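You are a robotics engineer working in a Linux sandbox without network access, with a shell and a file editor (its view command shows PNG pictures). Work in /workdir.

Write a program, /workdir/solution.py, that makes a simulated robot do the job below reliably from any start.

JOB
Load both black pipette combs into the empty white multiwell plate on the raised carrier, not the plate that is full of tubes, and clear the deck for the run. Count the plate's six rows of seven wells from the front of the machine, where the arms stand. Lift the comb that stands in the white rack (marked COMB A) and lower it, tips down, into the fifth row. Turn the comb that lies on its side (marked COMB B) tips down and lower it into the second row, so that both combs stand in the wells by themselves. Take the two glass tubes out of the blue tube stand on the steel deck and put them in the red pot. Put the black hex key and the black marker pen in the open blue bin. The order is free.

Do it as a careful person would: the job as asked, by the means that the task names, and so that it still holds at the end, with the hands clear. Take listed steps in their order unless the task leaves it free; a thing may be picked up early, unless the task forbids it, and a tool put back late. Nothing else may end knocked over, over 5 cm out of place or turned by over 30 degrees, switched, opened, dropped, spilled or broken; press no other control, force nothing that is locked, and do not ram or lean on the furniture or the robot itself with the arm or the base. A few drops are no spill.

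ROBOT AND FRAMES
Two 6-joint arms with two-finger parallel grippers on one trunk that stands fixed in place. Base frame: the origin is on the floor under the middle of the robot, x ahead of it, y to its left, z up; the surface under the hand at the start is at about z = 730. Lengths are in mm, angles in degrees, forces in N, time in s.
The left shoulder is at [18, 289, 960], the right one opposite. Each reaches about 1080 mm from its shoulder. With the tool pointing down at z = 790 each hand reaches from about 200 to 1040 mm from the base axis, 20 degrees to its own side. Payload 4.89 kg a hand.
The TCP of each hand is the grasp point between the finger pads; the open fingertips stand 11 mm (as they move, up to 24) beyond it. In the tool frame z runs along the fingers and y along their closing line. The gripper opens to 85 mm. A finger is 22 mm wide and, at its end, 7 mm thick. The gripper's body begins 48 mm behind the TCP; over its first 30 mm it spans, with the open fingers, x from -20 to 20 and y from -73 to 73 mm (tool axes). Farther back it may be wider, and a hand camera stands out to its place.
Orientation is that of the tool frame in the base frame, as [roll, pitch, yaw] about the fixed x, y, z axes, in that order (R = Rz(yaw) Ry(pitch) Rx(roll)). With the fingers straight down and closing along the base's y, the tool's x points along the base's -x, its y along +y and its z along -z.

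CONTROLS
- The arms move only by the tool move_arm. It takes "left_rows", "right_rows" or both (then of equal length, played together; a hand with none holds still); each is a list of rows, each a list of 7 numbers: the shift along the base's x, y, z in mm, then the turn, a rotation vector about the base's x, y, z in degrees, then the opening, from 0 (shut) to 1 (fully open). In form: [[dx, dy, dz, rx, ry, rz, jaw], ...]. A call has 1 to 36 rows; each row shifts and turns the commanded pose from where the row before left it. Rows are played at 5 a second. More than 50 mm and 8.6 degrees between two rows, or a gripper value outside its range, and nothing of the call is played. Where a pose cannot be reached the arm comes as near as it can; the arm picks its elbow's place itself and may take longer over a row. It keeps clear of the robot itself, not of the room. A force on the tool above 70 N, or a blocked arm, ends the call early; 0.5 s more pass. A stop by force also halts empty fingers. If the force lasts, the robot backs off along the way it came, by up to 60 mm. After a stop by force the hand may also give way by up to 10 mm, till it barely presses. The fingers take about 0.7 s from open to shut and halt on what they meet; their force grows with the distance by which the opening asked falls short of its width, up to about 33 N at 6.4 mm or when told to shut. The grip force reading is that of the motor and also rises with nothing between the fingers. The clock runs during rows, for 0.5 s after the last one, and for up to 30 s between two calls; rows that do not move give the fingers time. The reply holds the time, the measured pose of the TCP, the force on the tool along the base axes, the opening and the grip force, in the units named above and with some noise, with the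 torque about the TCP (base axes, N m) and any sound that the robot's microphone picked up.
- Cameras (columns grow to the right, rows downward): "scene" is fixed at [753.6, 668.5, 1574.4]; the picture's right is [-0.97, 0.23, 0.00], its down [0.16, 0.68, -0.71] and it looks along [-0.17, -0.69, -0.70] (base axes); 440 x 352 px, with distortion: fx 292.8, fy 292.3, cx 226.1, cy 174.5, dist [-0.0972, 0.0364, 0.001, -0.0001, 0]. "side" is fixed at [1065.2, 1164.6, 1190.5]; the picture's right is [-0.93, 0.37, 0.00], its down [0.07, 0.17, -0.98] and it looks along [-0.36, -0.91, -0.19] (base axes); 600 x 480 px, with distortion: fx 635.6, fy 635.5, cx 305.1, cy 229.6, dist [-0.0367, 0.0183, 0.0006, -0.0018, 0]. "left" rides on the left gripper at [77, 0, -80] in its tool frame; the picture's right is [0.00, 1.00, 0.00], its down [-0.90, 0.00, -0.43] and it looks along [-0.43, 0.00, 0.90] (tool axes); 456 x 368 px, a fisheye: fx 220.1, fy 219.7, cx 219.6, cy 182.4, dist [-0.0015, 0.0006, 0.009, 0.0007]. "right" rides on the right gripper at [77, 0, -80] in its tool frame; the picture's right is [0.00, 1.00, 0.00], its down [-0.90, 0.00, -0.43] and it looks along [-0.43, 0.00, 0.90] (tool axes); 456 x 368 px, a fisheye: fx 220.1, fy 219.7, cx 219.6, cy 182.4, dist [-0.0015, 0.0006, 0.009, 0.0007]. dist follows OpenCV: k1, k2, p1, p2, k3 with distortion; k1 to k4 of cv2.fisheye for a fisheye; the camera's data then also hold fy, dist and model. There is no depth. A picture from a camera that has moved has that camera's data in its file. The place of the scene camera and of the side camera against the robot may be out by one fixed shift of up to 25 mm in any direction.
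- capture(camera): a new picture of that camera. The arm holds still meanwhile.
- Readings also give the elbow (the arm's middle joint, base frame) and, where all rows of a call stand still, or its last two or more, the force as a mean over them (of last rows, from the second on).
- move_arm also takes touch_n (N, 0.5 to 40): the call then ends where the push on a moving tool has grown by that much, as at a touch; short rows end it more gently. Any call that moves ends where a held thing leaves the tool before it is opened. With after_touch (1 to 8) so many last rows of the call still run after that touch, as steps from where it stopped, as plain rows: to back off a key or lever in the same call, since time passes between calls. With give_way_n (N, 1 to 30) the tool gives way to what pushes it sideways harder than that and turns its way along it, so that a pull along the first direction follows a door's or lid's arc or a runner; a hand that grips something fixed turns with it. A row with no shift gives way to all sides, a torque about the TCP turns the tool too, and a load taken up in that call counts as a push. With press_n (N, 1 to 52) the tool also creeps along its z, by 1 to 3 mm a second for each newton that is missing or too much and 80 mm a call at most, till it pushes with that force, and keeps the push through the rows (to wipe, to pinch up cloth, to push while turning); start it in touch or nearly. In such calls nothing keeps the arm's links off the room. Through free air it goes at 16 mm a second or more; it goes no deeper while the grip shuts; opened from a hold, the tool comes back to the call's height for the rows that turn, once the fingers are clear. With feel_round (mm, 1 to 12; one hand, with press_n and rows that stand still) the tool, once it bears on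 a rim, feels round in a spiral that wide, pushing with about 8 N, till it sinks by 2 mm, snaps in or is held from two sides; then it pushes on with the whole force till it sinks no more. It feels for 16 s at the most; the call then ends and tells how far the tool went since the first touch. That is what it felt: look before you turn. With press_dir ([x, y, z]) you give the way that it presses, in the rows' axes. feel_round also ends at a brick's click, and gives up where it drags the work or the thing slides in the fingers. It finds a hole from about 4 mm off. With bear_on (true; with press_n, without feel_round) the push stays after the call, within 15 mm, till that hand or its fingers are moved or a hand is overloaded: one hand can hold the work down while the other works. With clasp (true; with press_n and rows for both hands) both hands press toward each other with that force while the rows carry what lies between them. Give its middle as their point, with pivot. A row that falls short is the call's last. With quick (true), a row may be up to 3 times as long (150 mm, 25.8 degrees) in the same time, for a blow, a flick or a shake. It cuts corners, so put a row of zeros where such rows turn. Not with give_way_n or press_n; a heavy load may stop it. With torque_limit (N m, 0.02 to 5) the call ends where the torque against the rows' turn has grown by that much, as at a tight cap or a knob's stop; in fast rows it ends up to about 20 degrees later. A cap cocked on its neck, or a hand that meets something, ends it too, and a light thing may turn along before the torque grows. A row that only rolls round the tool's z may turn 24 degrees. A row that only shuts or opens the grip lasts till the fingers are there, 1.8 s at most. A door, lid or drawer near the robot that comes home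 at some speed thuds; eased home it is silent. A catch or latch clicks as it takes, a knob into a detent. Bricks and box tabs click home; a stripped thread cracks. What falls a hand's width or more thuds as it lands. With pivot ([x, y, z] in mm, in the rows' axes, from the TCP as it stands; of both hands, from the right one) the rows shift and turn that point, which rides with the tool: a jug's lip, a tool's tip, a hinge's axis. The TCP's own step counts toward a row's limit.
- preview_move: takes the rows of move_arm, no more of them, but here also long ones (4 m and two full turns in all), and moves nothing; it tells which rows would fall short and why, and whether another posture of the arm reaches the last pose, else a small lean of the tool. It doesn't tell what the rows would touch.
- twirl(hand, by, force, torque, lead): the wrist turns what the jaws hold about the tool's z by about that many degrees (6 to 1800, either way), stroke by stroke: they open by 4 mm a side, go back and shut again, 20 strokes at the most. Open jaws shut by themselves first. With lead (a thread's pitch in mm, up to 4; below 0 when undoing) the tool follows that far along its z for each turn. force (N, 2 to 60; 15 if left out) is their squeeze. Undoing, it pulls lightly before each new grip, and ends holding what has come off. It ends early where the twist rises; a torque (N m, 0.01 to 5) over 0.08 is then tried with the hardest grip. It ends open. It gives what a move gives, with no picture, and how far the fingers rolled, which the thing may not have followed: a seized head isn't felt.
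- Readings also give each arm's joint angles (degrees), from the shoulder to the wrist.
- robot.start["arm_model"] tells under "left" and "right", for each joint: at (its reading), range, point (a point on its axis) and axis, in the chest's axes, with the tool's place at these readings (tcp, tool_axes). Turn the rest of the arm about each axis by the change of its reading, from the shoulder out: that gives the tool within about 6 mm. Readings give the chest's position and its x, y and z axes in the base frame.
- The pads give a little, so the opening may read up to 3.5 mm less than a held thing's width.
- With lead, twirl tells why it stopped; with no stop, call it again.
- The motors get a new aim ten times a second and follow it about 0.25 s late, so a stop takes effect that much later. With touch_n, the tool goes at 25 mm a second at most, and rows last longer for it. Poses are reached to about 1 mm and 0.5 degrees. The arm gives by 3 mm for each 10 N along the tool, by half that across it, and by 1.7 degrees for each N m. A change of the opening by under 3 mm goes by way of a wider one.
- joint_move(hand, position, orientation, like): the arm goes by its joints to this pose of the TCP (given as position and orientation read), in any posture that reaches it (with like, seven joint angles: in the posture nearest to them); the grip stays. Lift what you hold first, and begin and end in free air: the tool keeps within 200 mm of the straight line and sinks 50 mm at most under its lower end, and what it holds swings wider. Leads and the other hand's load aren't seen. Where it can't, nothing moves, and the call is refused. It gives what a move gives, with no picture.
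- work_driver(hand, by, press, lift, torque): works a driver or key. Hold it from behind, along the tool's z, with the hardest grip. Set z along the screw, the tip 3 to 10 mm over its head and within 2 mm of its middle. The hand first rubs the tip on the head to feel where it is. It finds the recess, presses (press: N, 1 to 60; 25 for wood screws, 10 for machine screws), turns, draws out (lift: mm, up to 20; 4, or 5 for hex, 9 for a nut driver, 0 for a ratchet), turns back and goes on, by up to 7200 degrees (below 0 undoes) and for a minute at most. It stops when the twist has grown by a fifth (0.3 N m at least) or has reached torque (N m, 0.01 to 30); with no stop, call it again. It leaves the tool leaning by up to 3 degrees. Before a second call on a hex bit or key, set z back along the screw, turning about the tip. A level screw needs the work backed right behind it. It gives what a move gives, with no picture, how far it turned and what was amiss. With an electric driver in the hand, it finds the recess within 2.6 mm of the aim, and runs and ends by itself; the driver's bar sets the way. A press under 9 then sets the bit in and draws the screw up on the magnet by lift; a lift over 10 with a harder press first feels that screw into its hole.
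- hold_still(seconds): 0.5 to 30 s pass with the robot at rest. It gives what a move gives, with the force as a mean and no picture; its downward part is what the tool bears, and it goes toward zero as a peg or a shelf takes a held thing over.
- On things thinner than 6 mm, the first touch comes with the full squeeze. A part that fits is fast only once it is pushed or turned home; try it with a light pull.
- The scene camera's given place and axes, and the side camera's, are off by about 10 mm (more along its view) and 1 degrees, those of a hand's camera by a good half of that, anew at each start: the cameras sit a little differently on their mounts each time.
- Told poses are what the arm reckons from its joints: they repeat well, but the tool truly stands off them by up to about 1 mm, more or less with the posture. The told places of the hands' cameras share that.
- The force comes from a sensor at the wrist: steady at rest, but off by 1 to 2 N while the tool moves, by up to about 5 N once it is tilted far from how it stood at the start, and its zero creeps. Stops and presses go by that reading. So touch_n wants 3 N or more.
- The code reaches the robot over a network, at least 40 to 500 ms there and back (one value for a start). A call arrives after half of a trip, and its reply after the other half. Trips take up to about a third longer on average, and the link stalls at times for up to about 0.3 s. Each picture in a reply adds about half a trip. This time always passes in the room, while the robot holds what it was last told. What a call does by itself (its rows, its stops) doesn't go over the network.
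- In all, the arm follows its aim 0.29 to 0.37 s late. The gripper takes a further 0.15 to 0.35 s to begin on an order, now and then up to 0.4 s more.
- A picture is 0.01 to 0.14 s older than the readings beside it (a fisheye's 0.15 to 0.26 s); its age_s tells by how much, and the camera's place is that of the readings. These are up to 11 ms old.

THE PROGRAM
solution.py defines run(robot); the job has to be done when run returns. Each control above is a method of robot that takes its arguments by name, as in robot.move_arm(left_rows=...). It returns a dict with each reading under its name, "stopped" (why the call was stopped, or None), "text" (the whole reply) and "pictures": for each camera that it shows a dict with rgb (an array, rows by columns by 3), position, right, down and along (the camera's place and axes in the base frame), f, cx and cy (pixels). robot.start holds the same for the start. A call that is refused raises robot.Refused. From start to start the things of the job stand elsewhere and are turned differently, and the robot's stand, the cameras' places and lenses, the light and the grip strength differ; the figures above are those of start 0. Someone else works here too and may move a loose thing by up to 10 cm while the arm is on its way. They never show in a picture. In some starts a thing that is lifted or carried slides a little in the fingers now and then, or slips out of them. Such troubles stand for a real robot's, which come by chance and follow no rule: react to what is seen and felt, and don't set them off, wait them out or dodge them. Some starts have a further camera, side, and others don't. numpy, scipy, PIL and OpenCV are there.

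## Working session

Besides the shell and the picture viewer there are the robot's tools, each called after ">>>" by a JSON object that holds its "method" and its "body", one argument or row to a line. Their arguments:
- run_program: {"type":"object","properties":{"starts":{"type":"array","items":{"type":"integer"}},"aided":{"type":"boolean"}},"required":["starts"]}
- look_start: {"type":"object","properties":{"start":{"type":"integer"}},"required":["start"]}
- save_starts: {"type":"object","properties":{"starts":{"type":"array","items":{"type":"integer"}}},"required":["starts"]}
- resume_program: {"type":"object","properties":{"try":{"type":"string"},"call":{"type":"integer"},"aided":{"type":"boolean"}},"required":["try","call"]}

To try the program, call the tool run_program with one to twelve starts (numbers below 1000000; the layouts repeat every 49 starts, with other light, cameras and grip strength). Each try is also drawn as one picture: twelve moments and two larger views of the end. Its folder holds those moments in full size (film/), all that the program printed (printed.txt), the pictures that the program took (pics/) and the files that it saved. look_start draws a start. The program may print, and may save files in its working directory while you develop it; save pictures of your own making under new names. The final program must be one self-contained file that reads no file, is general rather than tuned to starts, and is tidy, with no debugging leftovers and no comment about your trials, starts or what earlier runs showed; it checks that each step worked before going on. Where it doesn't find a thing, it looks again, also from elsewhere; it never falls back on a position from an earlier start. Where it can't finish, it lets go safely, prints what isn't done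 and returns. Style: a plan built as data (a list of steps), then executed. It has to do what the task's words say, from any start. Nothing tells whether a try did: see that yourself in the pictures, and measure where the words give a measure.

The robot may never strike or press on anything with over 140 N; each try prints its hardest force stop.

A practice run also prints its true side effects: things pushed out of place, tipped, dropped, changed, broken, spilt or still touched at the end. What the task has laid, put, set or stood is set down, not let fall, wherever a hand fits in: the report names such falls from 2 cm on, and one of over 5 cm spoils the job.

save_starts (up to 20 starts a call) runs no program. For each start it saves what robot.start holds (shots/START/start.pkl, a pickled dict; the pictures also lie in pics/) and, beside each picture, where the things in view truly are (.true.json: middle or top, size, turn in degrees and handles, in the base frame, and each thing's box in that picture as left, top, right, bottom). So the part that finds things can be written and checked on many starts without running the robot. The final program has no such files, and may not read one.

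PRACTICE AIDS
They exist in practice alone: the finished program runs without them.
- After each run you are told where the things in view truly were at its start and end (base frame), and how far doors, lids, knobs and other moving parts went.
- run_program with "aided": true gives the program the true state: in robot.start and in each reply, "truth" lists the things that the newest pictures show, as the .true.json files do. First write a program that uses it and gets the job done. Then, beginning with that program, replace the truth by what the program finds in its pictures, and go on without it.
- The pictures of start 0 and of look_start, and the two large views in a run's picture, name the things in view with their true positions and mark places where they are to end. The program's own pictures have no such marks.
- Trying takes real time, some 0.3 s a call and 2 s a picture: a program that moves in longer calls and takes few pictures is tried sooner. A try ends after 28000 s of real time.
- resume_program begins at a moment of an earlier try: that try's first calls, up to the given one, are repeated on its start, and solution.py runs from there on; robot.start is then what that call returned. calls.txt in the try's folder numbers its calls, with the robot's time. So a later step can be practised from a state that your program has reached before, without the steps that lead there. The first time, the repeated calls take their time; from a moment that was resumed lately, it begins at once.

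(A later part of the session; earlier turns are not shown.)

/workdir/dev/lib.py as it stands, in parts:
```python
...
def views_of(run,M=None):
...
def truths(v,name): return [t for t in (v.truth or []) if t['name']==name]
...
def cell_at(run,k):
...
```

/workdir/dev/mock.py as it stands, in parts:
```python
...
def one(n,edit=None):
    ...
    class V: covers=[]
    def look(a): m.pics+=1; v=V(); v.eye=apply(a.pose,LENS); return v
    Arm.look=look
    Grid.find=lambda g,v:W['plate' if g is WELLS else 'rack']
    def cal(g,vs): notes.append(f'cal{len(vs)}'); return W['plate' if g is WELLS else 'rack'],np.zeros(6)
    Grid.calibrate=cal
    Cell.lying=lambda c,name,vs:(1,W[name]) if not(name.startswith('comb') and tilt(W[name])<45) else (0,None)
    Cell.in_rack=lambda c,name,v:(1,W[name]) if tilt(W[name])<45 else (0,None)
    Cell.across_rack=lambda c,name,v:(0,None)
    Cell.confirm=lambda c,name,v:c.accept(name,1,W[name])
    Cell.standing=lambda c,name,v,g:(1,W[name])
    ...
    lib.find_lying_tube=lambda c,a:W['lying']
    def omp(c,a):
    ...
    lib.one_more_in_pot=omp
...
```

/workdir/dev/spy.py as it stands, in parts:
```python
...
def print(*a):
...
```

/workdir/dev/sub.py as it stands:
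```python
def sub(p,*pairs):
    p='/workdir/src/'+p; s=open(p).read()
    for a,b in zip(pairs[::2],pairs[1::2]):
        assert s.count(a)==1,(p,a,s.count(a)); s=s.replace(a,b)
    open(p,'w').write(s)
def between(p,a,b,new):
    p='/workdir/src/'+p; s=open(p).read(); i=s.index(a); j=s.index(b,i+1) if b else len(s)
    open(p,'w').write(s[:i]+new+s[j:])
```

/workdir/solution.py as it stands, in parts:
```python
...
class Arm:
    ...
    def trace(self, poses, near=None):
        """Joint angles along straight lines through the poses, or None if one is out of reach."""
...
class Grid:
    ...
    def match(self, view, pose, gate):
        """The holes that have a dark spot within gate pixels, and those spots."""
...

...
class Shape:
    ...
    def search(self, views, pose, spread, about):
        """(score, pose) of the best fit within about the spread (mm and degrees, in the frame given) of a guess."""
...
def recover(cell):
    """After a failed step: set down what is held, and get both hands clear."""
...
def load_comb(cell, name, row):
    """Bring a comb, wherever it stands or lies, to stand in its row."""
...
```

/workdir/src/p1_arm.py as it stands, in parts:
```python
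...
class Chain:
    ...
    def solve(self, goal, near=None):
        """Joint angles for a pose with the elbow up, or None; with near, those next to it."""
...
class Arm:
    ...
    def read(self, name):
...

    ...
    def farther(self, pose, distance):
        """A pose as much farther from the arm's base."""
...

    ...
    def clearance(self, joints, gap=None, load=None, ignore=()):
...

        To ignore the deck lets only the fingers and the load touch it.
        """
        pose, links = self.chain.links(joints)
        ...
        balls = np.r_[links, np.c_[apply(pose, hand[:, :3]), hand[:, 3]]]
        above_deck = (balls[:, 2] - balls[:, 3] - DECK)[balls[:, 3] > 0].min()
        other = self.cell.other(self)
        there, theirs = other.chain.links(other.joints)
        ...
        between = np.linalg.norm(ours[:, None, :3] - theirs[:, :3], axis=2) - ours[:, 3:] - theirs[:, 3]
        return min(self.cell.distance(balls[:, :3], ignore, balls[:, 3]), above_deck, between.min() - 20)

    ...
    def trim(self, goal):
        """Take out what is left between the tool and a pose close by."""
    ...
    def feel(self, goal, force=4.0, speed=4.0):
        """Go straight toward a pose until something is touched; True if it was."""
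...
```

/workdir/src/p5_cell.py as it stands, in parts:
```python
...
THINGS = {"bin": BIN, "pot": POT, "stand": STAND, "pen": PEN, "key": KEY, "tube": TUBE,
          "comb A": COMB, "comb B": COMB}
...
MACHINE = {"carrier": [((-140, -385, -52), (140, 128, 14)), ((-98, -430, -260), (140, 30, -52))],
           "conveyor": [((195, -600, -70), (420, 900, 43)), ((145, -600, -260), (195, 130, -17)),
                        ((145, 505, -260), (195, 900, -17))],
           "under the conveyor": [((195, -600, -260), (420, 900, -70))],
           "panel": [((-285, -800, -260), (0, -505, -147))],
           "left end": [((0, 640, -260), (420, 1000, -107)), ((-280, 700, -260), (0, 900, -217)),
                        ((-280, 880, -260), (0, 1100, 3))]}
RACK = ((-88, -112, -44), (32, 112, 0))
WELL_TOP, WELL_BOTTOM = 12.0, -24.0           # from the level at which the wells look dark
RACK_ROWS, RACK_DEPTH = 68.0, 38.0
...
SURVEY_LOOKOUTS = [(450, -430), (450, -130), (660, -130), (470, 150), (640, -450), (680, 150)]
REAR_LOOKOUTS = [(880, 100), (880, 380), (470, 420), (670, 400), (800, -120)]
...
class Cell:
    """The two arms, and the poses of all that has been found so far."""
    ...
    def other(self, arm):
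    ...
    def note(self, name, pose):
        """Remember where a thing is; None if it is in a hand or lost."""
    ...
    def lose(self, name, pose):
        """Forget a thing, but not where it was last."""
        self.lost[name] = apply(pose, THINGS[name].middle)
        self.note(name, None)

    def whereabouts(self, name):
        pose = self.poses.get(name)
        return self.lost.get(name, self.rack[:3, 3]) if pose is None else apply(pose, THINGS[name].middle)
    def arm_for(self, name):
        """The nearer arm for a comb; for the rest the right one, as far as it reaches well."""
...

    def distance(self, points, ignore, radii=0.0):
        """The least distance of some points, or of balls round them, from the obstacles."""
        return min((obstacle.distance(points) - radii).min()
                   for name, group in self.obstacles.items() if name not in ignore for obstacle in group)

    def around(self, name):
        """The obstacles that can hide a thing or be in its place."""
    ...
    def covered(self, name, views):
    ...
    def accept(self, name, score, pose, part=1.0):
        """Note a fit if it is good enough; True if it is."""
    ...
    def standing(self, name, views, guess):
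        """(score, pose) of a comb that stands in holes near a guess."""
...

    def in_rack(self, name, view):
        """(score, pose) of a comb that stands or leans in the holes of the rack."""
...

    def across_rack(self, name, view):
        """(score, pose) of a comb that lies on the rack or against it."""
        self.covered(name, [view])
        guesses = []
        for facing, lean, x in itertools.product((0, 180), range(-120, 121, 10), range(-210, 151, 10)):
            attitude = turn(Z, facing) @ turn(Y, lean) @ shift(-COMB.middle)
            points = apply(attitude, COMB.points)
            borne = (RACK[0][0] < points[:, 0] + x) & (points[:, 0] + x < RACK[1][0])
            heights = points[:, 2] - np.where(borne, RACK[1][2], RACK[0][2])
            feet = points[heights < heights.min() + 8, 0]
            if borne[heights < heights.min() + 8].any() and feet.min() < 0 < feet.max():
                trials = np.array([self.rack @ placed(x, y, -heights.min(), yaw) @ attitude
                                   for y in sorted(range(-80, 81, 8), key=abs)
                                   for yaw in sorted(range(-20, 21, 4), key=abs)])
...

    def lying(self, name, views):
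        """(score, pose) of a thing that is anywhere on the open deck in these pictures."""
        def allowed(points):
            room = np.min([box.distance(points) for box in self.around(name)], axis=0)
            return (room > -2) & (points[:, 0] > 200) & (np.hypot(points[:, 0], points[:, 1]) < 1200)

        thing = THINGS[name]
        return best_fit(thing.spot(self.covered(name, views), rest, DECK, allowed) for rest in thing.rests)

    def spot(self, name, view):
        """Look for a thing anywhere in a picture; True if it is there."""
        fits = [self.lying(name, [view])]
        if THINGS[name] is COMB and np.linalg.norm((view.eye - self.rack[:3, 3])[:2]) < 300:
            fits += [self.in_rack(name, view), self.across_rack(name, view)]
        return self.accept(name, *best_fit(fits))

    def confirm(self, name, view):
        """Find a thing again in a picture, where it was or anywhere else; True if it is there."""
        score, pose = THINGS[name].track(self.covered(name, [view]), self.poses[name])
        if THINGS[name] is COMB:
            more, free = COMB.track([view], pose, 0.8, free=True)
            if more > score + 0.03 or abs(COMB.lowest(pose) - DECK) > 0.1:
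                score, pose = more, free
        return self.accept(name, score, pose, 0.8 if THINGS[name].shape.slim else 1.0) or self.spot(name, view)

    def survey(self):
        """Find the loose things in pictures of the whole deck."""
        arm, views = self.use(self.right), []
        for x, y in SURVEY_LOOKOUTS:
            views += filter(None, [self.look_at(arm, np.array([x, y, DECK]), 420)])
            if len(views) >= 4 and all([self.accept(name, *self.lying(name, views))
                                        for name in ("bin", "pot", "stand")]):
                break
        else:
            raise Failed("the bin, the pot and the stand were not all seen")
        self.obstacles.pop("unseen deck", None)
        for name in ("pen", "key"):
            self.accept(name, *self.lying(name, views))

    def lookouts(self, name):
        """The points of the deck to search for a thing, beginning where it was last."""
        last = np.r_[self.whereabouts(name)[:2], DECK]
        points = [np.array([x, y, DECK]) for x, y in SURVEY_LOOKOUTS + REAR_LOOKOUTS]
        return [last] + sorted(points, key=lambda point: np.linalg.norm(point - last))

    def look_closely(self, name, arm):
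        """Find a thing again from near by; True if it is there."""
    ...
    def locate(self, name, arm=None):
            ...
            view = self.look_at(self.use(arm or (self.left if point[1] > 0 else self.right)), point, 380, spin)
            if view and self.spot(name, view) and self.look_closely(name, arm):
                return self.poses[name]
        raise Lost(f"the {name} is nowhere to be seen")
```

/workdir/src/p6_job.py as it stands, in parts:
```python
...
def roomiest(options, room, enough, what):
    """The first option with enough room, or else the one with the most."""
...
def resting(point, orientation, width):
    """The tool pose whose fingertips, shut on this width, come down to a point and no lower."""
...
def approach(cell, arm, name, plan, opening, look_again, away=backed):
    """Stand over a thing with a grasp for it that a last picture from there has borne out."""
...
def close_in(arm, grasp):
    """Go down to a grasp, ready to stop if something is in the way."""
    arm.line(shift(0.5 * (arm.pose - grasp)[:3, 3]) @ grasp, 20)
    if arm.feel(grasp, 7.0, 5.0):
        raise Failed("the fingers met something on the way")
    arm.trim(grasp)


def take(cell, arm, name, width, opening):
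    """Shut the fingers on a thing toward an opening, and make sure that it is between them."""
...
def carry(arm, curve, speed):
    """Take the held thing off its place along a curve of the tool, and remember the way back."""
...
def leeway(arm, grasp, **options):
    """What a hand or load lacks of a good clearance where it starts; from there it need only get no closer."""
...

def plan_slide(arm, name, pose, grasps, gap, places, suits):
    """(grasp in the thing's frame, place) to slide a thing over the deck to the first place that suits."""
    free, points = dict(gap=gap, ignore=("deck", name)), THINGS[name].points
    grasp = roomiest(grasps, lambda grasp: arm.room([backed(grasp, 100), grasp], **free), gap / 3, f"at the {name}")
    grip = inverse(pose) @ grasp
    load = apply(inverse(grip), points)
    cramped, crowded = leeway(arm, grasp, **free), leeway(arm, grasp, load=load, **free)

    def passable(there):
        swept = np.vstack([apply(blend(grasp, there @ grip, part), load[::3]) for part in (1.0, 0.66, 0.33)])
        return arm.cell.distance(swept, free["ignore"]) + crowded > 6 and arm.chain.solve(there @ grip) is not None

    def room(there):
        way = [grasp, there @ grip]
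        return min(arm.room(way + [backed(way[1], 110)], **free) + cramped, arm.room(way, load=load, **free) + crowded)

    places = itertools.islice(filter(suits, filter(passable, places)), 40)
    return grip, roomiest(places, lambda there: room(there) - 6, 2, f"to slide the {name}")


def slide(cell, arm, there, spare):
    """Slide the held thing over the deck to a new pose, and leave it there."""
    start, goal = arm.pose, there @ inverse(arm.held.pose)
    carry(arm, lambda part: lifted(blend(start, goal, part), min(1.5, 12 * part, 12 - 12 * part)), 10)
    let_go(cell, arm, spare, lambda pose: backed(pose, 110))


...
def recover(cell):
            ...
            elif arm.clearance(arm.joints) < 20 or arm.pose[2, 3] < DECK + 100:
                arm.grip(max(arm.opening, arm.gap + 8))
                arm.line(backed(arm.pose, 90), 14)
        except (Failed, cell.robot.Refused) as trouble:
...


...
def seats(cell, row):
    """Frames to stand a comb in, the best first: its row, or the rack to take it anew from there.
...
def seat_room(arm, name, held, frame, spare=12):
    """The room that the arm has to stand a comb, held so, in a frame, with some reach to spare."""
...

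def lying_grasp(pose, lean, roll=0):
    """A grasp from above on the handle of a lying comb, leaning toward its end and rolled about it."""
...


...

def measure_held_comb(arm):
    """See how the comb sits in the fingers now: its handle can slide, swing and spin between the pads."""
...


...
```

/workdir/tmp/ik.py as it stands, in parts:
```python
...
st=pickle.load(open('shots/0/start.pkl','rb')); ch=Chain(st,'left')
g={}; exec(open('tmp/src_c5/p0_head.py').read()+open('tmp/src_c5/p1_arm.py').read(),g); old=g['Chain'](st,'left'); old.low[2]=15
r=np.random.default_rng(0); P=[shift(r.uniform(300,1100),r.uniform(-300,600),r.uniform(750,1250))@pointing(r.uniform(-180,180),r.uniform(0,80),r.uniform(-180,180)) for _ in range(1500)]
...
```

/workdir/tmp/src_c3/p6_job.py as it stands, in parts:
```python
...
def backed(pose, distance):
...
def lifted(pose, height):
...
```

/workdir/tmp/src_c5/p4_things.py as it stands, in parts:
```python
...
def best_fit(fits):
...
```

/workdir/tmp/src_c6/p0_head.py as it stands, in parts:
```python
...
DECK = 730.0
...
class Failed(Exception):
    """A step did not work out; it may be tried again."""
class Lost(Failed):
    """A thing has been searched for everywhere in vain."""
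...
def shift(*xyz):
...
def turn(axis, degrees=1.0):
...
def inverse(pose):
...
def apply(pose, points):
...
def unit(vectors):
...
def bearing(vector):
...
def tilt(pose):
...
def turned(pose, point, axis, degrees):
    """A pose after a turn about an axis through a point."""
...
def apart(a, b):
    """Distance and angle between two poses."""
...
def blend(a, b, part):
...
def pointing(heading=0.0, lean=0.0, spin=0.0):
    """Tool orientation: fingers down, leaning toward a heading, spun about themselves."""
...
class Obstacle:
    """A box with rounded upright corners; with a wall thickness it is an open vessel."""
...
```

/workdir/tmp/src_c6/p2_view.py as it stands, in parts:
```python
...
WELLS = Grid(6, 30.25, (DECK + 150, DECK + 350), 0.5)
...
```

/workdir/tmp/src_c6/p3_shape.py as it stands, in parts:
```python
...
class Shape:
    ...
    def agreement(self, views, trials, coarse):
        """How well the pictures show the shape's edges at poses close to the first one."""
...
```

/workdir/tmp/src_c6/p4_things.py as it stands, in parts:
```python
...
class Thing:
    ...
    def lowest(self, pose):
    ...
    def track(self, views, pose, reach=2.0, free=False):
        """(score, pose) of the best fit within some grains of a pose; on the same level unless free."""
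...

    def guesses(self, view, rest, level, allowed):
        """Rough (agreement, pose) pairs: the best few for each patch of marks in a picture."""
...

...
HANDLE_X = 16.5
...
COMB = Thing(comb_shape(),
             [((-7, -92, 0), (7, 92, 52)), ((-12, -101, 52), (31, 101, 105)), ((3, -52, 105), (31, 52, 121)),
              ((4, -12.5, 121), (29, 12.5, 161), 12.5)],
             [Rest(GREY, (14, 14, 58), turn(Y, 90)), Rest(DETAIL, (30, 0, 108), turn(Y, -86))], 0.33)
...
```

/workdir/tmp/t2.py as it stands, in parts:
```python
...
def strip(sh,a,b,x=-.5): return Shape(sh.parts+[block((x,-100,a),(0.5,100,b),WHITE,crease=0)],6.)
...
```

View /workdir/tmp/a.png

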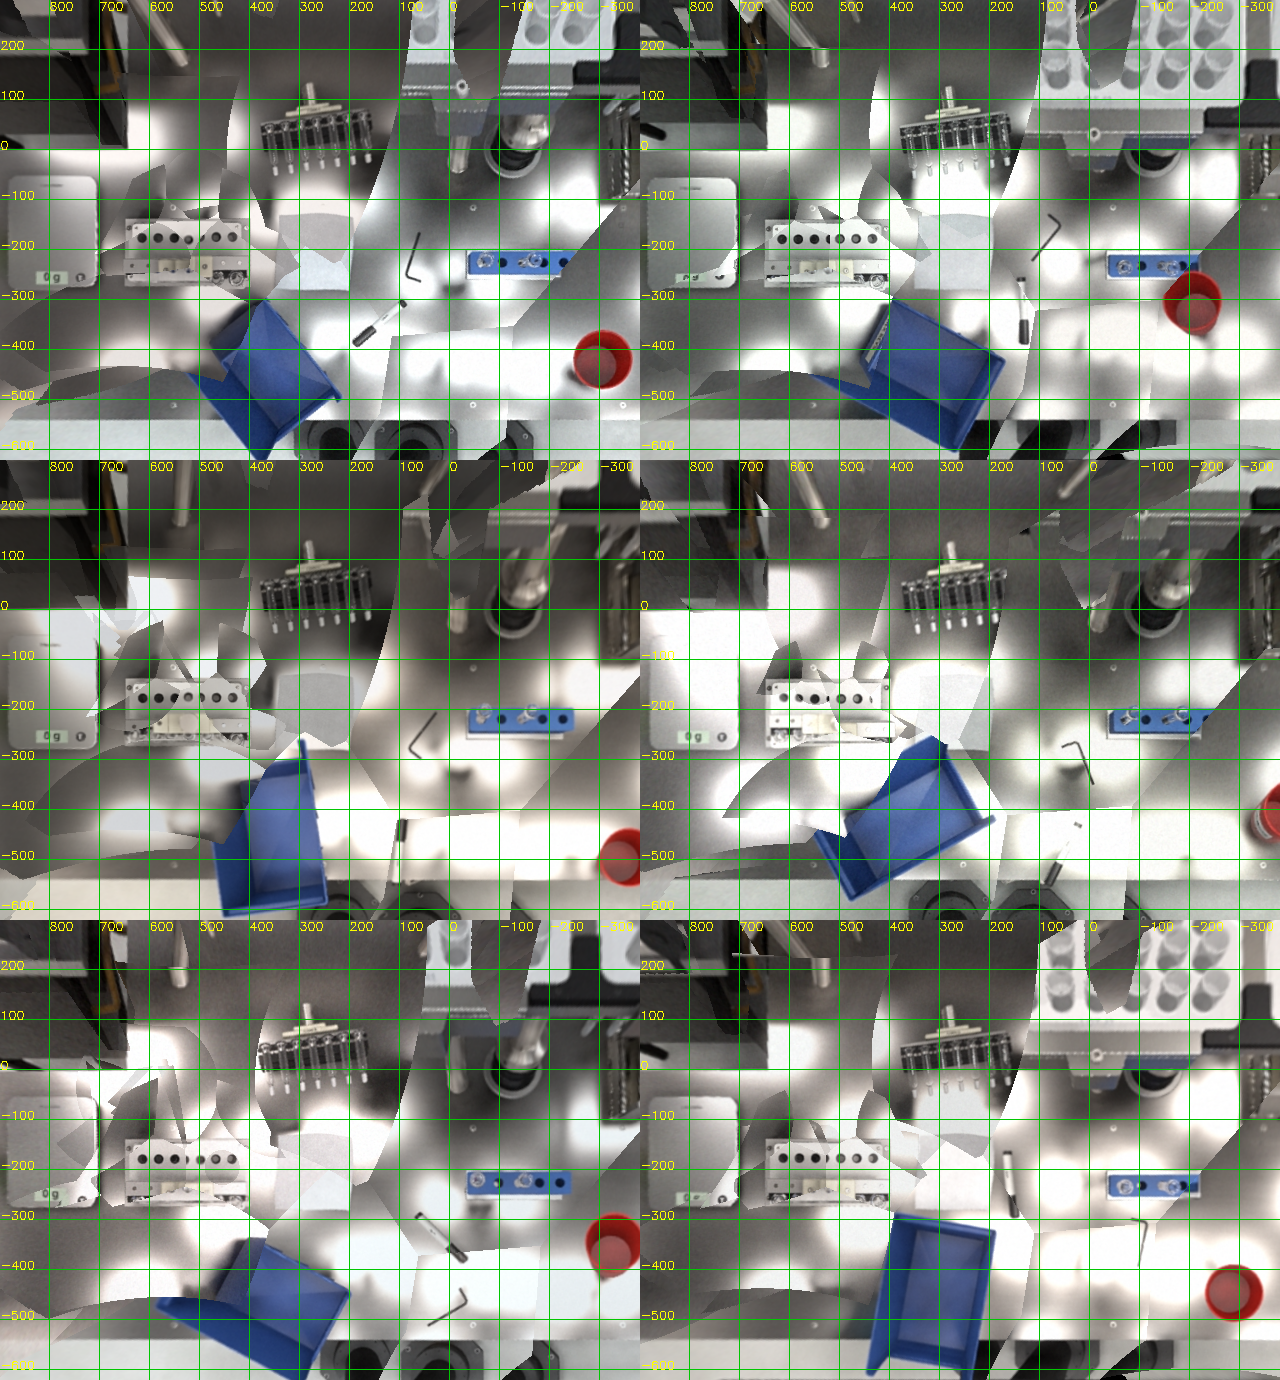

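```bash
cd /workdir && cat > tmp/ed.py <<'E'
exec(open('dev/sub.py').read())
# --- arm: supports
sub('p1_arm.py','''        To ignore the deck lets only the fingers and the load touch it.
''','''        To ignore the deck or the carrier lets only the fingers and the load touch it.
''','''        above_deck = (balls[:, 2] - balls[:, 3] - DECK)[balls[:, 3] > 0].min()
''','''        nearest = min(self.cell.distance(balls, ignore),
                      self.cell.distance(balls[balls[:, 3] > 0], set(self.cell.obstacles) - {"deck", "carrier"}))
''','return min(self.cell.distance(balls[:, :3], ignore, balls[:, 3]), above_deck, between.min() - 20)','return min(nearest, between.min() - 20)')
# --- things
sub('p4_things.py','''    def guesses(self, view''','''    def settle(self, views, score, pose):
        """Follow a fit out of its level for as long as it gets better."""
        for _ in range(4 * (pose is not None)):
            more, free = self.track(views, pose, 0.8, free=True)
            if more < score + 0.01:
                break
            score, pose = more, free
        return score, pose

    def guesses(self, view''')
# --- cell
sub('p5_cell.py','''RACK = ((-88''','''WIPE = ((-284, 188, -270), (-128, 347, -252))
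ABOVE_PLATE = ((-130, -130, 0), (170, 130, 170))
RACK = ((-88''',
'''        self.lost[name] = apply(pose, THINGS[name].middle)
        self.note(name, None)
''','''        self.lost[name] = apply(pose, THINGS[name].middle)
        self.note(name, None)
        if THINGS[name] is COMB and self.lost[name][2] > self.plate[2, 3]:
            self.obstacles[name] = [Obstacle(self.plate, *ABOVE_PLATE)]
''',
'''    def distance(self, points, ignore, radii=0.0):
        """The least distance of some points, or of balls round them, from the obstacles."""
        return min((obstacle.distance(points) - radii).min()
                   for name, group in self.obstacles.items() if name not in ignore for obstacle in group)
''','''    def distance(self, balls, ignore):
        """The least distance of some points or balls (x, y, z, radius) from the obstacles."""
        return min((obstacle.distance(balls[:, :3]) - balls[:, 3:].sum(1)).min()
                   for name, group in self.obstacles.items() if name not in ignore for obstacle in group)

    def support(self, pose):
        """The name and the height of the surface that a thing lies on."""
        top = self.plate[2, 3] + WELL_TOP
        return ("carrier", top) if pose[2, 3] > top - 40 else ("deck", DECK)

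    def on_wipe(self, points):
        """Whether these points of a thing would drag the paper wipe along."""
        return Obstacle(self.plate, *WIPE).distance(points).min() < 0
''')
between('p5_cell.py','    def in_rack(','    def across_rack(','''    def in_holes(self, name, view, rows, depth):
        """(score, pose) of a comb that stands or leans in one of these rows of holes."""
        self.covered(name, [view])
        guesses = [row @ turn(Z, facing) @ turn(Y, lean) @ shift(0, 0, 0.2 * abs(lean) - depth)
                   for row in rows for facing in (0, 180) for lean in range(-35, 36, 5)]
        guesses.sort(key=lambda guess: -COMB.shape.agreement([view], guess[None], 1.0)[0])
        return best_fit(self.standing(name, [view], guess) for guess in guesses[:6])

    def in_rack(self, name, view):
        return self.in_holes(name, view, [self.rack @ shift(-RACK_ROWS, 0, 0), self.rack], RACK_DEPTH)

    def in_plate(self, name, view):
        depth = WELL_TOP - WELL_BOTTOM
        return self.in_holes(name, view, [lifted(self.row(number), depth) for number in range(1, 7)], depth)

''')
between('p5_cell.py','    def lying(','    def survey(','''    def lying(self, name, views):
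        """(score, pose) of a thing that is anywhere on the open deck in these pictures."""
        def allowed(points):
            room = np.min([box.distance(points) for box in self.around(name)], axis=0)
            return (room > -2) & (points[:, 0] > 200) & (np.hypot(points[:, 0], points[:, 1]) < 1200)

        thing = THINGS[name]
        return best_fit(thing.spot(self.covered(name, views), rest, DECK, allowed) for rest in thing.rests)

    def on_top(self, name, view, middle):
        """(score, pose) of a comb that lies on a raised surface, near its middle."""
        return best_fit(COMB.spot(self.covered(name, [view]), rest, middle[2],
                                  lambda points: np.linalg.norm((points - middle)[:, :2], axis=1) < 220)
                        for rest in COMB.rests)

    def spot(self, name, view):
        """Look for a thing anywhere in a picture; True if it is there."""
        def overlooks(frame):
            return np.linalg.norm((view.eye - frame[:3, 3])[:2]) < min(300, view.eye[2] - frame[2, 3])

        fits = [self.lying(name, [view])]
        if THINGS[name] is COMB:
            if overlooks(self.rack):
                fits += [self.in_rack(name, view), self.across_rack(name, view),
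                         self.on_top(name, view, apply(self.rack, (-30, 0, 0)))]
            if overlooks(self.plate):
                fits += [self.in_plate(name, view), self.on_top(name, view, apply(self.plate, (0, 0, WELL_TOP)))]
            fits = [COMB.settle([view], *fit) for fit in fits if fit[0] > 0.6 * COMB.least]
        return self.accept(name, *best_fit(fits))

    def confirm(self, name, view):
        """Find a thing again in a picture, where it was or anywhere else; True if it is there."""
        score, pose = THINGS[name].track(self.covered(name, [view]), self.poses[name])
        if THINGS[name] is COMB:
            more, free = COMB.settle([view], 0.0, pose)
            if more > score + 0.03 or abs(COMB.lowest(pose) - DECK) > 0.1:
                score, pose = more, free
        return self.accept(name, score, pose, 0.8 if THINGS[name].shape.slim else 1.0) or self.spot(name, view)

''')
sub('p5_cell.py','''        points = [np.array([x, y, DECK]) for x, y in SURVEY_LOOKOUTS + REAR_LOOKOUTS]
        return [last] + sorted(points, key=lambda point: np.linalg.norm(point - last))
''','''        points = [last] + [np.array([x, y, DECK]) for x, y in SURVEY_LOOKOUTS + REAR_LOOKOUTS]
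        points += [apply(self.plate, (30, 0, -60))] * (THINGS[name] is COMB)
        return sorted(points, key=lambda point: np.linalg.norm((point - last)[:2]))
''','''"""The points of the deck to search for a thing,''','''"""The points to search for a thing,''',
'''        raise Lost(f"the {name} is nowhere to be seen")''','''        self.note(name, None)
        raise Lost(f"the {name} is nowhere to be seen")''')
# --- job
sub('p6_job.py','''    if arm.feel(grasp, 7.0, 5.0):
        raise Failed("the fingers met something on the way")
    arm.trim(grasp)
''','''    if not arm.feel(grasp, 7.0, 5.0):
        arm.trim(grasp)
    elif apart(arm.pose, grasp)[0] > 4:
        raise Failed("the fingers met something on the way")
''','''                arm.grip(max(arm.opening, arm.gap + 8))
''','''                if arm.gap > arm.opening + 1:
                    arm.grip(arm.gap + 6)
''')
between('p6_job.py','def plan_slide(','def slide(cell','''def plan_slide(arm, name, pose, grasps, gap, places, suits):
    """(grasp in the thing's frame, place) to slide a thing over its surface to the first place that suits."""
    cell, points = arm.cell, THINGS[name].points
    free = dict(gap=gap, ignore=(cell.support(pose)[0], name))
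    grasp = roomiest(grasps, lambda grasp: arm.room([backed(grasp, 100), grasp], **free), gap / 3, f"at the {name}")
    grip = inverse(pose) @ grasp
    load = apply(inverse(grip), points)
    cramped, crowded = leeway(arm, grasp, **free), leeway(arm, grasp, load=load, **free)
    started_on_wipe = cell.on_wipe(apply(pose, points))

    def passable(there):
        if cell.distance(apply(there, points[::3]), free["ignore"]) < 6:
            return False
        swept = np.vstack([apply(blend(grasp, there @ grip, part), load) for part in (0.25, 0.5, 0.75, 1.0)])
        return (started_on_wipe or not cell.on_wipe(swept)) \\
            and cell.distance(swept[::3], free["ignore"]) + crowded > 6 and arm.chain.solve(there @ grip) is not None

    def room(there):
        way = [grasp, there @ grip]
        return min(arm.room(way + [backed(way[1], 110)], **free) + cramped, arm.room(way, load=load, **free) + crowded)

    places = itertools.islice(filter(suits, filter(passable, places)), 40)
    return grip, roomiest(places, lambda there: room(there) - 6, 2, f"to slide the {name}")


''')
between('p6_job.py','def lying_grasp(','def measure_held_comb(','''def lying_grasp(cell, pose, lean, roll=0):
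    """A grasp from above on the handle of a lying comb, leaning toward its end and rolled about it."""
    orientation = turn(pose[:3, 2], roll) @ pointing(bearing(pose[:3, 2]), lean + 90 - tilt(pose))
    tips = apply(pose, (HANDLE_X, 0, 136 + 0.27 * abs(lean))) + 10 * orientation[:3, 2]
    return resting(np.r_[tips[:2], max(tips[2] - 5, cell.support(pose)[1] + 2)], orientation, 25)


def tipping(cell, pose, grasp):
    """The tool's curve that tips a lying comb up, borne by the deck at first, and then lifts it."""
    middle, axis = apply(pose, (HANDLE_X, 0, 83)), unit(np.cross(pose[:3, 2], Z))
    spare = 2 if COMB.lowest(pose) < DECK + 3 and abs(tilt(pose) - 88) < 6 else 60
    lift = 120 if cell.support(pose)[0] == "deck" else 0

    def curve(part):
        comb = turned(pose, middle, axis, tilt(pose) * part)
        rise = COMB.lowest(pose) - COMB.lowest(comb) + spare * part
        return lifted(comb, rise + lift * max(0.0, (part - 0.55) / 0.45) ** 1.5) @ inverse(pose) @ grasp

    return curve


def tipping_room(arm, name, pose, slant):
    grasp = lying_grasp(arm.cell, pose, *slant)
    if arm.chain.solve(lifted(grasp, 100)) is None:
        return -np.inf
    way = list(map(tipping(arm.cell, pose, grasp), np.linspace(0, 1, 7)))
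    free, load = dict(gap=40, ignore=(arm.cell.support(pose)[0], name)), apply(inverse(grasp) @ pose, COMB.points)
    room = arm.room([lifted(grasp, 100)] + way, **free)
    return room if room <= 0 else min(room, 6 + arm.room(way, load=load, **free) + leeway(arm, grasp, load=load, **free))


def glass_grasps(cell, pose):
    """Grasps on one tube of a lying comb, for when its handle is out of reach."""
    for lean, y, spin in itertools.product((0, 12, 24, 36, 48, 60, -15, -30), sorted(WELLS.holes[:7, 1], key=abs), (0, 180)):
        orientation = pointing(bearing(pose[:3, 2]), lean + 90 - tilt(pose), spin)
        tips = apply(pose, (0, y, 39 if lean >= 0 else 33)) + 5 * orientation[:3, 2]
        yield resting(np.r_[tips[:2], max(tips[2] - 4, cell.support(pose)[1] + 2)], orientation, 14.6)


def slide_comb(cell, arm, name, slant):
    """Slide a lying comb to where the arm can tip it up, or at least take its handle; True if there is a way."""
    pose = cell.poses[name]
    surface = cell.support(pose)[0]
    moves = sorted(itertools.product(range(-350, 151, 25), range(-150, 201, 25), range(-180, 180, 15)),
                   key=lambda move: np.hypot(1.3 * move[0], move[1]) + abs(move[2]))
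    places = [shift(dx, dy, 0) @ turned(pose, apply(pose, COMB.middle), Z, swing) for dx, dy, swing in moves]
    if surface == "carrier":
        places = [there for there in places if np.abs(apply(inverse(cell.plate) @ there, (0, 0, 85))[:2]).max() < 80]

    def can_tip(there):
        return all(tipping_room(arm, name, arm.farther(there, more), slant) > 15 for more in (12, 0))

    def can_take(there):
        grasp = lying_grasp(cell, there, 0)
        return arm.room([backed(grasp, 100), grasp], gap=45, ignore=(surface, name)) > 20

    ways = [([lying_grasp(cell, pose, lean) for lean in (0, 8, 16, 22, 28, -10, -22, -35, -50)], 25, 45, 0, can_tip),
            ([] if can_take(pose) else glass_grasps(cell, pose), 14.6, 18, 10, can_take)]
    for grasps, width, gap, opening, suits in ways:
        try:
            grip, there = plan_slide(arm, name, pose, grasps, gap, places, suits)
        except Failed:
            continue
        close_in(arm, approach(cell, arm, name, lambda now: now @ grip, gap, lambda view: cell.confirm(name, view)))
        take(cell, arm, name, width, opening)
        slide(cell, arm, there, gap - width)
        return True
    return False


def take_lying(cell, name, row):
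    """Turn a lying comb tips down by its handle; (arm, frame to stand it in).

    If it lies out of reach for that, it is only slid to a better place, and the result is None.
    """
    pose, near = cell.poses[name], cell.arm_for(name)
    sliding = (False, True) if cell.on_wipe(apply(pose, COMB.points)) else (True,)
    for may_slide, frame, arm in itertools.product(sliding, seats(cell, row), (near, cell.other(near))):
        rooms = {(lean, roll): seat_room(arm, name, inverse(lying_grasp(cell, pose, lean, roll)) @ pose, frame)
                 for leans in ((-16, -20), (-35,), (-50,)) for roll in (0, 6, -6, 11, -11) for lean in leans}
        slants = sorted((slant for slant in rooms if rooms[slant] > 2), key=lambda slant: -min(rooms[slant], 12))
        for slant in slants:
            if tipping_room(arm, name, pose, slant) > 8:
                close_in(arm, approach(cell, arm, name, lambda now: lying_grasp(cell, now, *slant), 40,
                                       lambda view: cell.confirm(name, view), lifted))
                take(cell, arm, name, 25, 0)
                carry(arm, tipping(cell, arm.pose @ arm.held.pose, arm.pose), 12)
                return arm, frame
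        if may_slide and slants and slide_comb(cell, arm, name, slants[0]):
            return None
    raise Failed(f"no way to take {name} as it lies")


''')
E
python3 tmp/ed.py && sed -i "s/Cell.across_rack=lambda c,name,v:(0,None)/Cell.across_rack=Cell.in_plate=lambda c,name,v:(0,None); Cell.on_top=lambda c,name,v,m:(0,None); Thing.settle=lambda t,v,s,p:(s,p)/" dev/mock.py && ( (timeout 280 python3 -u dev/mock.py 10 14 2 0 | cut -c1-260) & cat > tmp/t1.py <<'E'
import sys; sys.path.insert(0,'dev')
from lib import *
for run,k,name in (('027_start102',42,'comb B'),('027_start105',24,'comb A'),('027_start101',45,'comb A'),('027_start100',24,'comb A')):
    V=views_of(run); c=cell_at(run,k); c.note(name,None); t=time.time(); v=V[k]
    A=Cell.accept; sc=[]
    c.accept=lambda n,s,p,*a:(sc.append(s),A(c,n,s,p,*a))[1]
    ok=c.spot(name,v); p=c.poses[name]
    print(run,ok,sc,None if p is None else (apply(p,(10,0,80.5)),tilt(p),bearing(p[:3,1])),[(x['centre'],x['yaw'],x['tilt']) for x in truths(v,'pipette comb')],round(time.time()-t))
E
timeout 280 python3 -u tmp/t1.py; wait )
```

```text
027_start102 True [np.float64(0.48373233019610384)] (array([ 901.16, -182.38, 1047.45]), 21.49010747283022, -89.90783536789993) [([944.0, -183.0, 1043.0], -90.0, 7), ([865.0, -182.0, 1046.0], -90.0, 19)] 38
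027_start105 False [np.float64(0.30537288722200184)] None [([881.0, -143.0, 1018.0], -96.0, 103), ([815.0, 91.0, 751.0], -82.0, 90)] 37
027_start101 True [np.float64(0.33136980903433166)] (array([671.2 , 320.49, 794.24]), 85.99999997470343, -13.338018912954917) [([671.0, 318.0, 795.0], -13.0, 86), ([911.0, 10.0, 751.0], -79.0, 90)] 46
10 [ 881. -133.] 449s 142c 51p cpu37  T h0t7 T h0t7 Rkey:45,7 >6 Rkey:0,42 >8 Rpen:0,18 >5 RA:40,40 >85 [ 936. -183.]f0 LB:16,56 >70 [817. 141.]38 LB:16,74 >25 [ 845. -183.]f0 []
14 [ 881. -183.] 462s 144c 51p cpu37  T h0t7 T h0t7 Rkey:34,6 >12 Rkey:0,32 >8 Rpen:0,38 >5 RA:40,26 >85 [ 936. -183.]f0 LB:16,56 >70 [817. 141.]38 LB:16,74 >25 [ 845. -183.]f0 []
2 [ 781. -183.] 438s 137c 50p cpu32  T h0t7 T h0t7 Rkey:0,52 >8 Rpen:10,37 >5 RA:40,55 >85 [ 936. -183.]f0 LB:0,28 >75 [867.  91.]23 LB:16,28 >25 [ 845. -183.]f0 []
0 [ 881. -183.] 421s 133c 50p cpu35  T h0t7 T h0t7 Rkey:0,7 >8 Rpen:0,19 >5 RA:40,49 >85 [ 936. -183.]f0 LB:16,56 >70 [817. 141.]38 LB:16,74 >25 [ 845. -183.]f0 []
027_start100 True [np.float64(0.33702674601941673)] (array([847.88, 203.25, 751.  ]), 89.99999998058233, 119.94433157556716) [([841.0, 213.0, 761.0], -62.0, 99), ([814.0, 91.0, 751.0], -82.0, 90)] 49
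```

```bash
cd /workdir && cat > tmp/ed.py <<'E'
exec(open('dev/sub.py').read())
between('p5_cell.py','        guesses = [row @ turn(Z, facing)','    def in_rack(','''        guesses = []
        for row, facing in itertools.product(rows, (0, 180)):
            poses = [row @ turn(Z, facing) @ shift(0.25 * lean, 0, 0) @ turn(Y, lean)
                     @ shift(0, 0, 0.2 * abs(lean) - depth) for lean in range(-35, 36, 5)]
            guesses += sorted(((COMB.shape.agreement([view], pose[None], 1.0)[0], pose) for pose in poses),
                              key=lambda guess: -guess[0])[:2]
        guesses.sort(key=lambda guess: -guess[0])
        return best_fit(self.standing(name, [view], pose) for _, pose in guesses[:10])

''')
sub('p5_cell.py','def spot(self, name, view):','def spot(self, name, view, part=1.0):','return self.accept(name, *best_fit(fits))\n\n    def confirm','return self.accept(name, *best_fit(fits), part)\n\n    def confirm',
'if view and self.spot(name, view) and self.look_closely(name, arm):','if view and self.spot(name, view, 0.85) and self.look_closely(name, arm):')
E
python3 tmp/ed.py
cat > dev/resume2.py <<'E'
"""python3 dev/resume2.py RUN:CALL:NAME ... : one build that resumes any of these moments (spy call numbers) and loads comb NAME"""
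import sys,pickle,glob,re,numpy as np
def plain(x):
    if isinstance(x,np.ndarray): return x.tolist()
    if isinstance(x,dict): return {k:plain(v) for k,v in x.items()}
    if isinstance(x,(list,tuple)): return [plain(v) for v in x]
    if isinstance(x,np.generic): return x.item()
    return x
SS=[]
for a in sys.argv[1:]:
    run,call,name=a.split(':'); call=int(call)
    d=pickle.load(open(f'/workdir/runs/{run}/log.pkl','rb')); e=[e for e in d['log'] if e['call']>call][0]
    line=[l for l in open(f'/workdir/runs/{run}/trace.txt') if l.startswith(f'{call} t')][0]
    t=float(line.split()[1][1:]); at=eval(re.search(r'-> (\[.*?\])',line)[1])
    SS.append(plain(dict(t=t,at=at,name=name,start={k:v for k,v in d['start'].items() if k in('arm_model','chest position')},**{k:e[k] for k in('poses','plate','rack','mounts')})))
    print(run,t,at,[l.strip()[:50] for l in open(f'/workdir/runs/{run}/calls.txt') if re.match(rf'\s*({call}|{call+1}|{call+2})\b',l)])
src=''.join(open(f).read() for f in sorted(glob.glob('/workdir/src/p[0-9]_*.py')))
src+=f'''
_SS={SS!r}
def run(robot):
    A=np.array
    _S=min(_SS,key=lambda s:min(np.linalg.norm(A(s['at'])-robot.start[h+'_position']) for h in('left','right')))
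    robot.start={{**_S['start'],**robot.start}}; robot.last=robot.start
    cell=Cell(robot)
    cell.plate,cell.rack=A(_S['plate']),A(_S['rack'])
    for k in('unseen deck','unseen machine'): cell.obstacles.pop(k,None)
    cell.obstacles.update({{n:[Obstacle(cell.plate,*b) for b in bs] for n,bs in MACHINE.items()}}); cell.obstacles['rack']=[Obstacle(cell.rack,*RACK)]
    for n,p in _S['poses'].items(): cell.note(n,None if p is None else A(p))
    for a in(cell.left,cell.right):
        a.mount=A(_S['mounts'][a.side]); a.opening=min(a.gap,85.)
    name='comb '+_S['name'][0]; cell.lose(name,shift(A(_S['at'])-[15,0,140]))
    looks=Cell.lookouts; Cell.lookouts=lambda c,n:looks(c,n)[:6]
    for k in _S['name']:
        for _ in range(4):
            try: load_comb(cell,'comb '+k,5 if k=='A' else 2); print('ok',k); break
            except Failed as e:
                print(k,e); recover(cell)
                if isinstance(e,Lost): return
        else: return
'''+open('/workdir/dev/spy.py').read()
open('/workdir/solution.py','w').write(src)
E
grep -n "slipped" -B3 runs/027_start101/trace.txt runs/027_start105/trace.txt | cut -c1-150 | grep " t[0-9]" | head; python3 dev/resume2.py 027_start104:85:B 027_start100:60:A 027_start102:140:B 027_start101:59:A 027_start105:60:A
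```

```text
runs/027_start101/trace.txt-91-58 t209 r attempt/load_comb/seat/travel/_dropping n19 -> [912.1, -85.4, 1204.2] F[0.0, 1.3, 1.4] T[-0.2, 0.14, -0.01] g
runs/027_start101/trace.txt-92-59 t211 r attempt/load_comb/seat/travel/_dropping n4 -> [912.2, -85.5, 1203.9] F[0.2, 0.7, 1.7] T[-0.16, 0.18, 0.04] ga
runs/027_start101/trace.txt-436-207 t1526 l attempt/load_comb/seat/travel/_dropping n9 -> [841.3, -110.3, 1213.6] F[-0.2, -2.2, -0.1] T[0.15, 0.06, 0.
runs/027_start101/trace.txt-437-208 t1528 l attempt/load_comb/seat/travel/_dropping n4 -> [841.3, -110.2, 1213.8] F[-0.4, -2.9, 0.7] T[0.21, 0.13, 0.3
runs/027_start105/trace.txt-92-59 t193 r attempt/load_comb/seat/travel/_dropping n27 -> [842.6, -184.0, 1253.3] F[1.7, -1.3, -0.6] T[0.26, 0.05, 0.28]
runs/027_start105/trace.txt-93-60 t195 r attempt/load_comb/seat/travel/_dropping n4 -> [842.6, -183.8, 1253.2] F[1.9, -1.3, -0.4] T[0.24, 0.09, 0.28] 
runs/027_start105/trace.txt-456-200 t1391 l attempt/load_comb/take_lying/carry/_dropping n36 -> [781.2, 96.4, 884.7] F[0.2, 2.6, 0.1] T[-0.3, 0.05, -0
runs/027_start105/trace.txt-499-223 t1470 l attempt/load_comb/seat/travel/_dropping n6 -> [776.2, 125.8, 1117.1] F[-0.9, 4.6, 0.0] T[-0.25, -0.01, -0.
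runs/027_start105/trace.txt-500-224 t1473 l attempt/load_comb/seat/travel/_dropping n4 -> [776.1, 125.8, 1117.1] F[-0.8, 4.6, -0.2] T[-0.22, -0.03, -0
027_start104 285.0 [729.5, 148.1, 1243.8] ['85 283.1 s move_arm', '86 285.4 s move_arm', '87 285.6 s capture']
027_start100 206.0 [742.6, 130.0, 1161.7] ['60 205.8 s move_arm', '61 206.1 s capture', '62 214.5 s move_arm']
027_start102 535.0 [840.1, -182.4, 1130.4] ['140 532.9 s move_arm', '141 535.3 s move_arm', '142 535.7 s capture']
027_start101 211.0 [912.2, -85.5, 1203.9] ['59 211.2 s move_arm', '60 211.5 s capture', '61 214.8 s move_arm']
027_start105 195.0 [842.6, -183.8, 1253.2] ['60 195.2 s move_arm', '61 195.2 s capture', '62 198.2 s move_arm']
```

>>> {"method": "resume_program", "body": {
  "try": "027_start104",
  "call": 86,
  "aided": true
}}

```text
start 104: the program ran to its end; ended at 452 s after 47 calls; force stops 0; side effects: comb a was dropped, not set down; picture: runs/028_start104/film.png
truly, at the start (base frame, mm): pipette comb middle [550.0, 390.0, 815.0], turned -90.0 degrees; left plate fifth row top [826.0, -133.0, 964.0], turned -90.0 degrees; pipette comb middle [815.0, 141.0, 751.0], turned -82.0 degrees; left plate second row top [735.0, -133.0, 964.0], turned -90.0 degrees; glass tube middle [550.0, -186.0, 788.0], turned -90.0 degrees; reject pot middle [299.0, -264.0, 773.0], turned -13.0 degrees; glass tube middle [550.0, -258.0, 788.0], turned -90.0 degrees; hex key middle [583.0, 11.0, 732.0], turned 31.0 degrees; parts bin middle [336.0, 197.0, 792.0], turned 99.0 degrees; marker pen middle [294.0, -115.0, 739.0], turned 59.0 degrees; glass tube middle [705.0, -328.0, 955.0], turned -90.0 degrees; glass tube middle [705.0, -300.0, 955.0], turned -90.0 degrees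; glass tube middle [705.0, -357.0, 955.0], turned -90.0 degrees; glass tube middle [705.0, -385.0, 955.0], turned -90.0 degrees; glass tube middle [705.0, -414.0, 955.0], turned -90.0 degrees; glass tube middle [736.0, -329.0, 955.0], turned -90.0 degrees
truly, at the end (base frame, mm): pipette comb middle [844.0, -133.0, 1043.0], turned -90.0 degrees; pipette comb middle [753.0, -133.0, 1043.0], turned -90.0 degrees; left plate second row top [736.0, -133.0, 964.0], turned -90.0 degrees; glass tube middle [550.0, -186.0, 788.0], turned -90.0 degrees; reject pot middle [299.0, -264.0, 773.0], turned -13.0 degrees; glass tube middle [550.0, -258.0, 788.0], turned -90.0 degrees; hex key middle [583.0, 11.0, 732.0], turned 31.0 degrees; parts bin middle [336.0, 197.0, 792.0], turned 99.0 degrees; marker pen middle [294.0, -115.0, 739.0], turned 59.0 degrees; multiwell plate middle [782.0, -133.0, 990.0], turned -90.0 degrees; plate carrier middle [781.0, -259.0, 968.0], turned to -0.0 degrees (shut 0.0, open 180.0); glass tube middle [766.0, -300.0, 955.0], turned -90.0 degrees; glass tube middle [736.0, -300.0, 955.0], turned -90.0 degrees; glass tube middle [796.0, -300.0, 955.0], turned -90.0 degrees; glass tube middle [705.0, -300.0, 955.0], turned -90.0 degrees; glass tube middle [826.0, -300.0, 955.0], turned -90.0 degrees
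truly, parts that move: plate carrier turns from 0 (shut) to 180 (open) degrees: 0 at the start, 0 to 0 on the way, -0 at the end; spray bottle trigger turns from 0 (shut) to 20 (open) degrees: -0 at the start, -0 to -0 on the way, -0 at the end; black feed screw turns from 0 (shut) to 360 (open) degrees: -0 at the start, -0 to -0 on the way, -0 at the end; digital scale tare button slides from 0 (shut) to 2 (open) mm: -0 at the start, -0 to -0 on the way, -0 at the end
[47] ok B
```

>>> {"method": "resume_program", "body": {
  "try": "027_start100",
  "call": 60,
  "aided": true
}}

```text
start 100: the program ran to its end; ended at 393 s after 40 calls; force stops 0; side effects: comb b was dragged, not carried; picture: runs/029_start100/film.png
truly, at the start (base frame, mm): pipette comb middle [550.0, 340.0, 815.0], turned -90.0 degrees; left plate fifth row top [826.0, -183.0, 964.0], turned -90.0 degrees; pipette comb middle [815.0, 91.0, 751.0], turned -82.0 degrees; left plate second row top [735.0, -183.0, 964.0], turned -90.0 degrees; glass tube middle [550.0, -236.0, 788.0], turned -90.0 degrees; reject pot middle [426.0, -245.0, 773.0], turned -9.0 degrees; glass tube middle [550.0, -308.0, 788.0], turned -90.0 degrees; hex key middle [447.0, -59.0, 732.0], turned 1.0 degrees; parts bin middle [343.0, 179.0, 792.0], turned 130.0 degrees; marker pen middle [581.0, -41.0, 739.0], turned -35.0 degrees; glass tube middle [705.0, -350.0, 955.0], turned -90.0 degrees; glass tube middle [705.0, -378.0, 955.0], turned -90.0 degrees; glass tube middle [705.0, -407.0, 955.0], turned -90.0 degrees; glass tube middle [736.0, -350.0, 955.0], turned -90.0 degrees; multiwell plate middle [781.0, -183.0, 989.0], turned -90.0 degrees
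truly, at the end (base frame, mm): pipette comb middle [844.0, -183.0, 1043.0], turned -90.0 degrees; left plate fifth row top [827.0, -183.0, 964.0], turned -90.0 degrees; pipette comb middle [690.0, 148.0, 751.0], turned -79.0 degrees; left plate second row top [736.0, -183.0, 964.0], turned -90.0 degrees; glass tube middle [550.0, -236.0, 788.0], turned -90.0 degrees; reject pot middle [426.0, -245.0, 773.0], turned -9.0 degrees; glass tube middle [550.0, -308.0, 788.0], turned -90.0 degrees; hex key middle [447.0, -59.0, 732.0], turned 1.0 degrees; parts bin middle [343.0, 179.0, 792.0], turned 130.0 degrees; marker pen middle [581.0, -41.0, 739.0], turned -35.0 degrees; multiwell plate middle [782.0, -183.0, 989.0], turned -90.0 degrees; plate carrier middle [781.0, -309.0, 968.0], turned to -0.0 degrees (shut 0.0, open 180.0); glass tube middle [826.0, -350.0, 955.0], turned -90.0 degrees; glass tube middle [796.0, -350.0, 955.0], turned -90.0 degrees; glass tube middle [857.0, -350.0, 955.0], turned -90.0 degrees; glass tube middle [766.0, -350.0, 955.0], turned -90.0 degrees
truly, parts that move: spray bottle trigger turns from 0 (shut) to 20 (open) degrees: -0 at the start, -0 to -0 on the way, -0 at the end; plate carrier turns from 0 (shut) to 180 (open) degrees: 0 at the start, 0 to 0 on the way, -0 at the end; black feed screw turns from 0 (shut) to 360 (open) degrees: -0 at the start, -0 to -0 on the way, -0 at the end; digital scale tare button slides from 0 (shut) to 2 (open) mm: -0 at the start, -0 to -0 on the way, -0 at the end
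[40] ok A
```

>>> {"method": "resume_program", "body": {
  "try": "027_start102",
  "call": 141,
  "aided": true
}}

```text
start 102: the program ran to its end; ended at 726 s after 39 calls; force stops 0; side effects: wipe was pushed out of place; picture: runs/030_start102/film.png
truly, at the start (base frame, mm): pipette comb middle [650.0, 340.0, 815.0], turned -90.0 degrees; left plate fifth row top [926.0, -183.0, 964.0], turned -90.0 degrees; pipette comb middle [915.0, 91.0, 751.0], turned -82.0 degrees; left plate second row top [836.0, -183.0, 964.0], turned -90.0 degrees; glass tube middle [650.0, -236.0, 788.0], turned -90.0 degrees; reject pot middle [410.0, -397.0, 773.0], turned -19.0 degrees; glass tube middle [650.0, -308.0, 788.0], turned -90.0 degrees; hex key middle [584.0, -115.0, 732.0], turned -92.0 degrees; parts bin middle [463.0, 163.0, 792.0], turned -2.0 degrees; marker pen middle [406.0, -114.0, 739.0], turned -65.0 degrees; glass tube middle [805.0, -350.0, 955.0], turned -90.0 degrees; glass tube middle [805.0, -378.0, 955.0], turned -90.0 degrees; glass tube middle [805.0, -407.0, 955.0], turned -90.0 degrees; glass tube middle [805.0, -435.0, 955.0], turned -90.0 degrees; glass tube middle [805.0, -463.0, 955.0], turned -90.0 degrees; glass tube middle [805.0, -492.0, 955.0], turned -90.0 degrees
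truly, at the end (base frame, mm): pipette comb middle [944.0, -183.0, 1043.0], turned -90.0 degrees; pipette comb middle [853.0, -183.0, 1043.0], turned -90.0 degrees; left plate second row top [836.0, -183.0, 964.0], turned -90.0 degrees; glass tube middle [650.0, -236.0, 788.0], turned -90.0 degrees; reject pot middle [410.0, -397.0, 773.0], turned -19.0 degrees; glass tube middle [650.0, -308.0, 788.0], turned -90.0 degrees; hex key middle [595.0, -152.0, 732.0], turned -122.0 degrees; parts bin middle [450.0, 165.0, 792.0], turned -8.0 degrees; marker pen middle [393.0, -121.0, 738.0], turned -62.0 degrees; multiwell plate middle [882.0, -183.0, 990.0], turned -90.0 degrees; plate carrier middle [881.0, -309.0, 968.0], turned to -0.0 degrees (shut 0.0, open 180.0); glass tube middle [836.0, -350.0, 955.0], turned -90.0 degrees; glass tube middle [805.0, -350.0, 955.0], turned -90.0 degrees; glass tube middle [866.0, -350.0, 955.0], turned -90.0 degrees; glass tube middle [896.0, -350.0, 955.0], turned -90.0 degrees; glass tube middle [926.0, -350.0, 955.0], turned -90.0 degrees
truly, parts that move: plate carrier turns from 0 (shut) to 180 (open) degrees: 0 at the start, 0 to 0 on the way, -0 at the end; spray bottle trigger turns from 0 (shut) to 20 (open) degrees: -0 at the start, -0 to -0 on the way, -0 at the end; digital scale tare button slides from 0 (shut) to 2 (open) mm: -0 at the start, -0 to -0 on the way, -0 at the end; black feed screw turns from 0 (shut) to 360 (open) degrees: -0 at the start, -0 to -0 on the way, -0 at the end; lift column slides from 0 (shut) to 120 (open) mm: -0 at the start, -0 to -0 on the way, -0 at the end; middle left machine door turns from 0 (shut) to 100 (open) degrees: 0 at the start, 0 to 0 on the way, 0 at the end; far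 left machine door turns from 0 (shut) to 100 (open) degrees: 0 at the start, 0 to 0 on the way, 0 at the end
[39] ok B
```

```bash
ls /workdir/runs | tail -3
```

```text
028_start104
029_start100
030_start102
```

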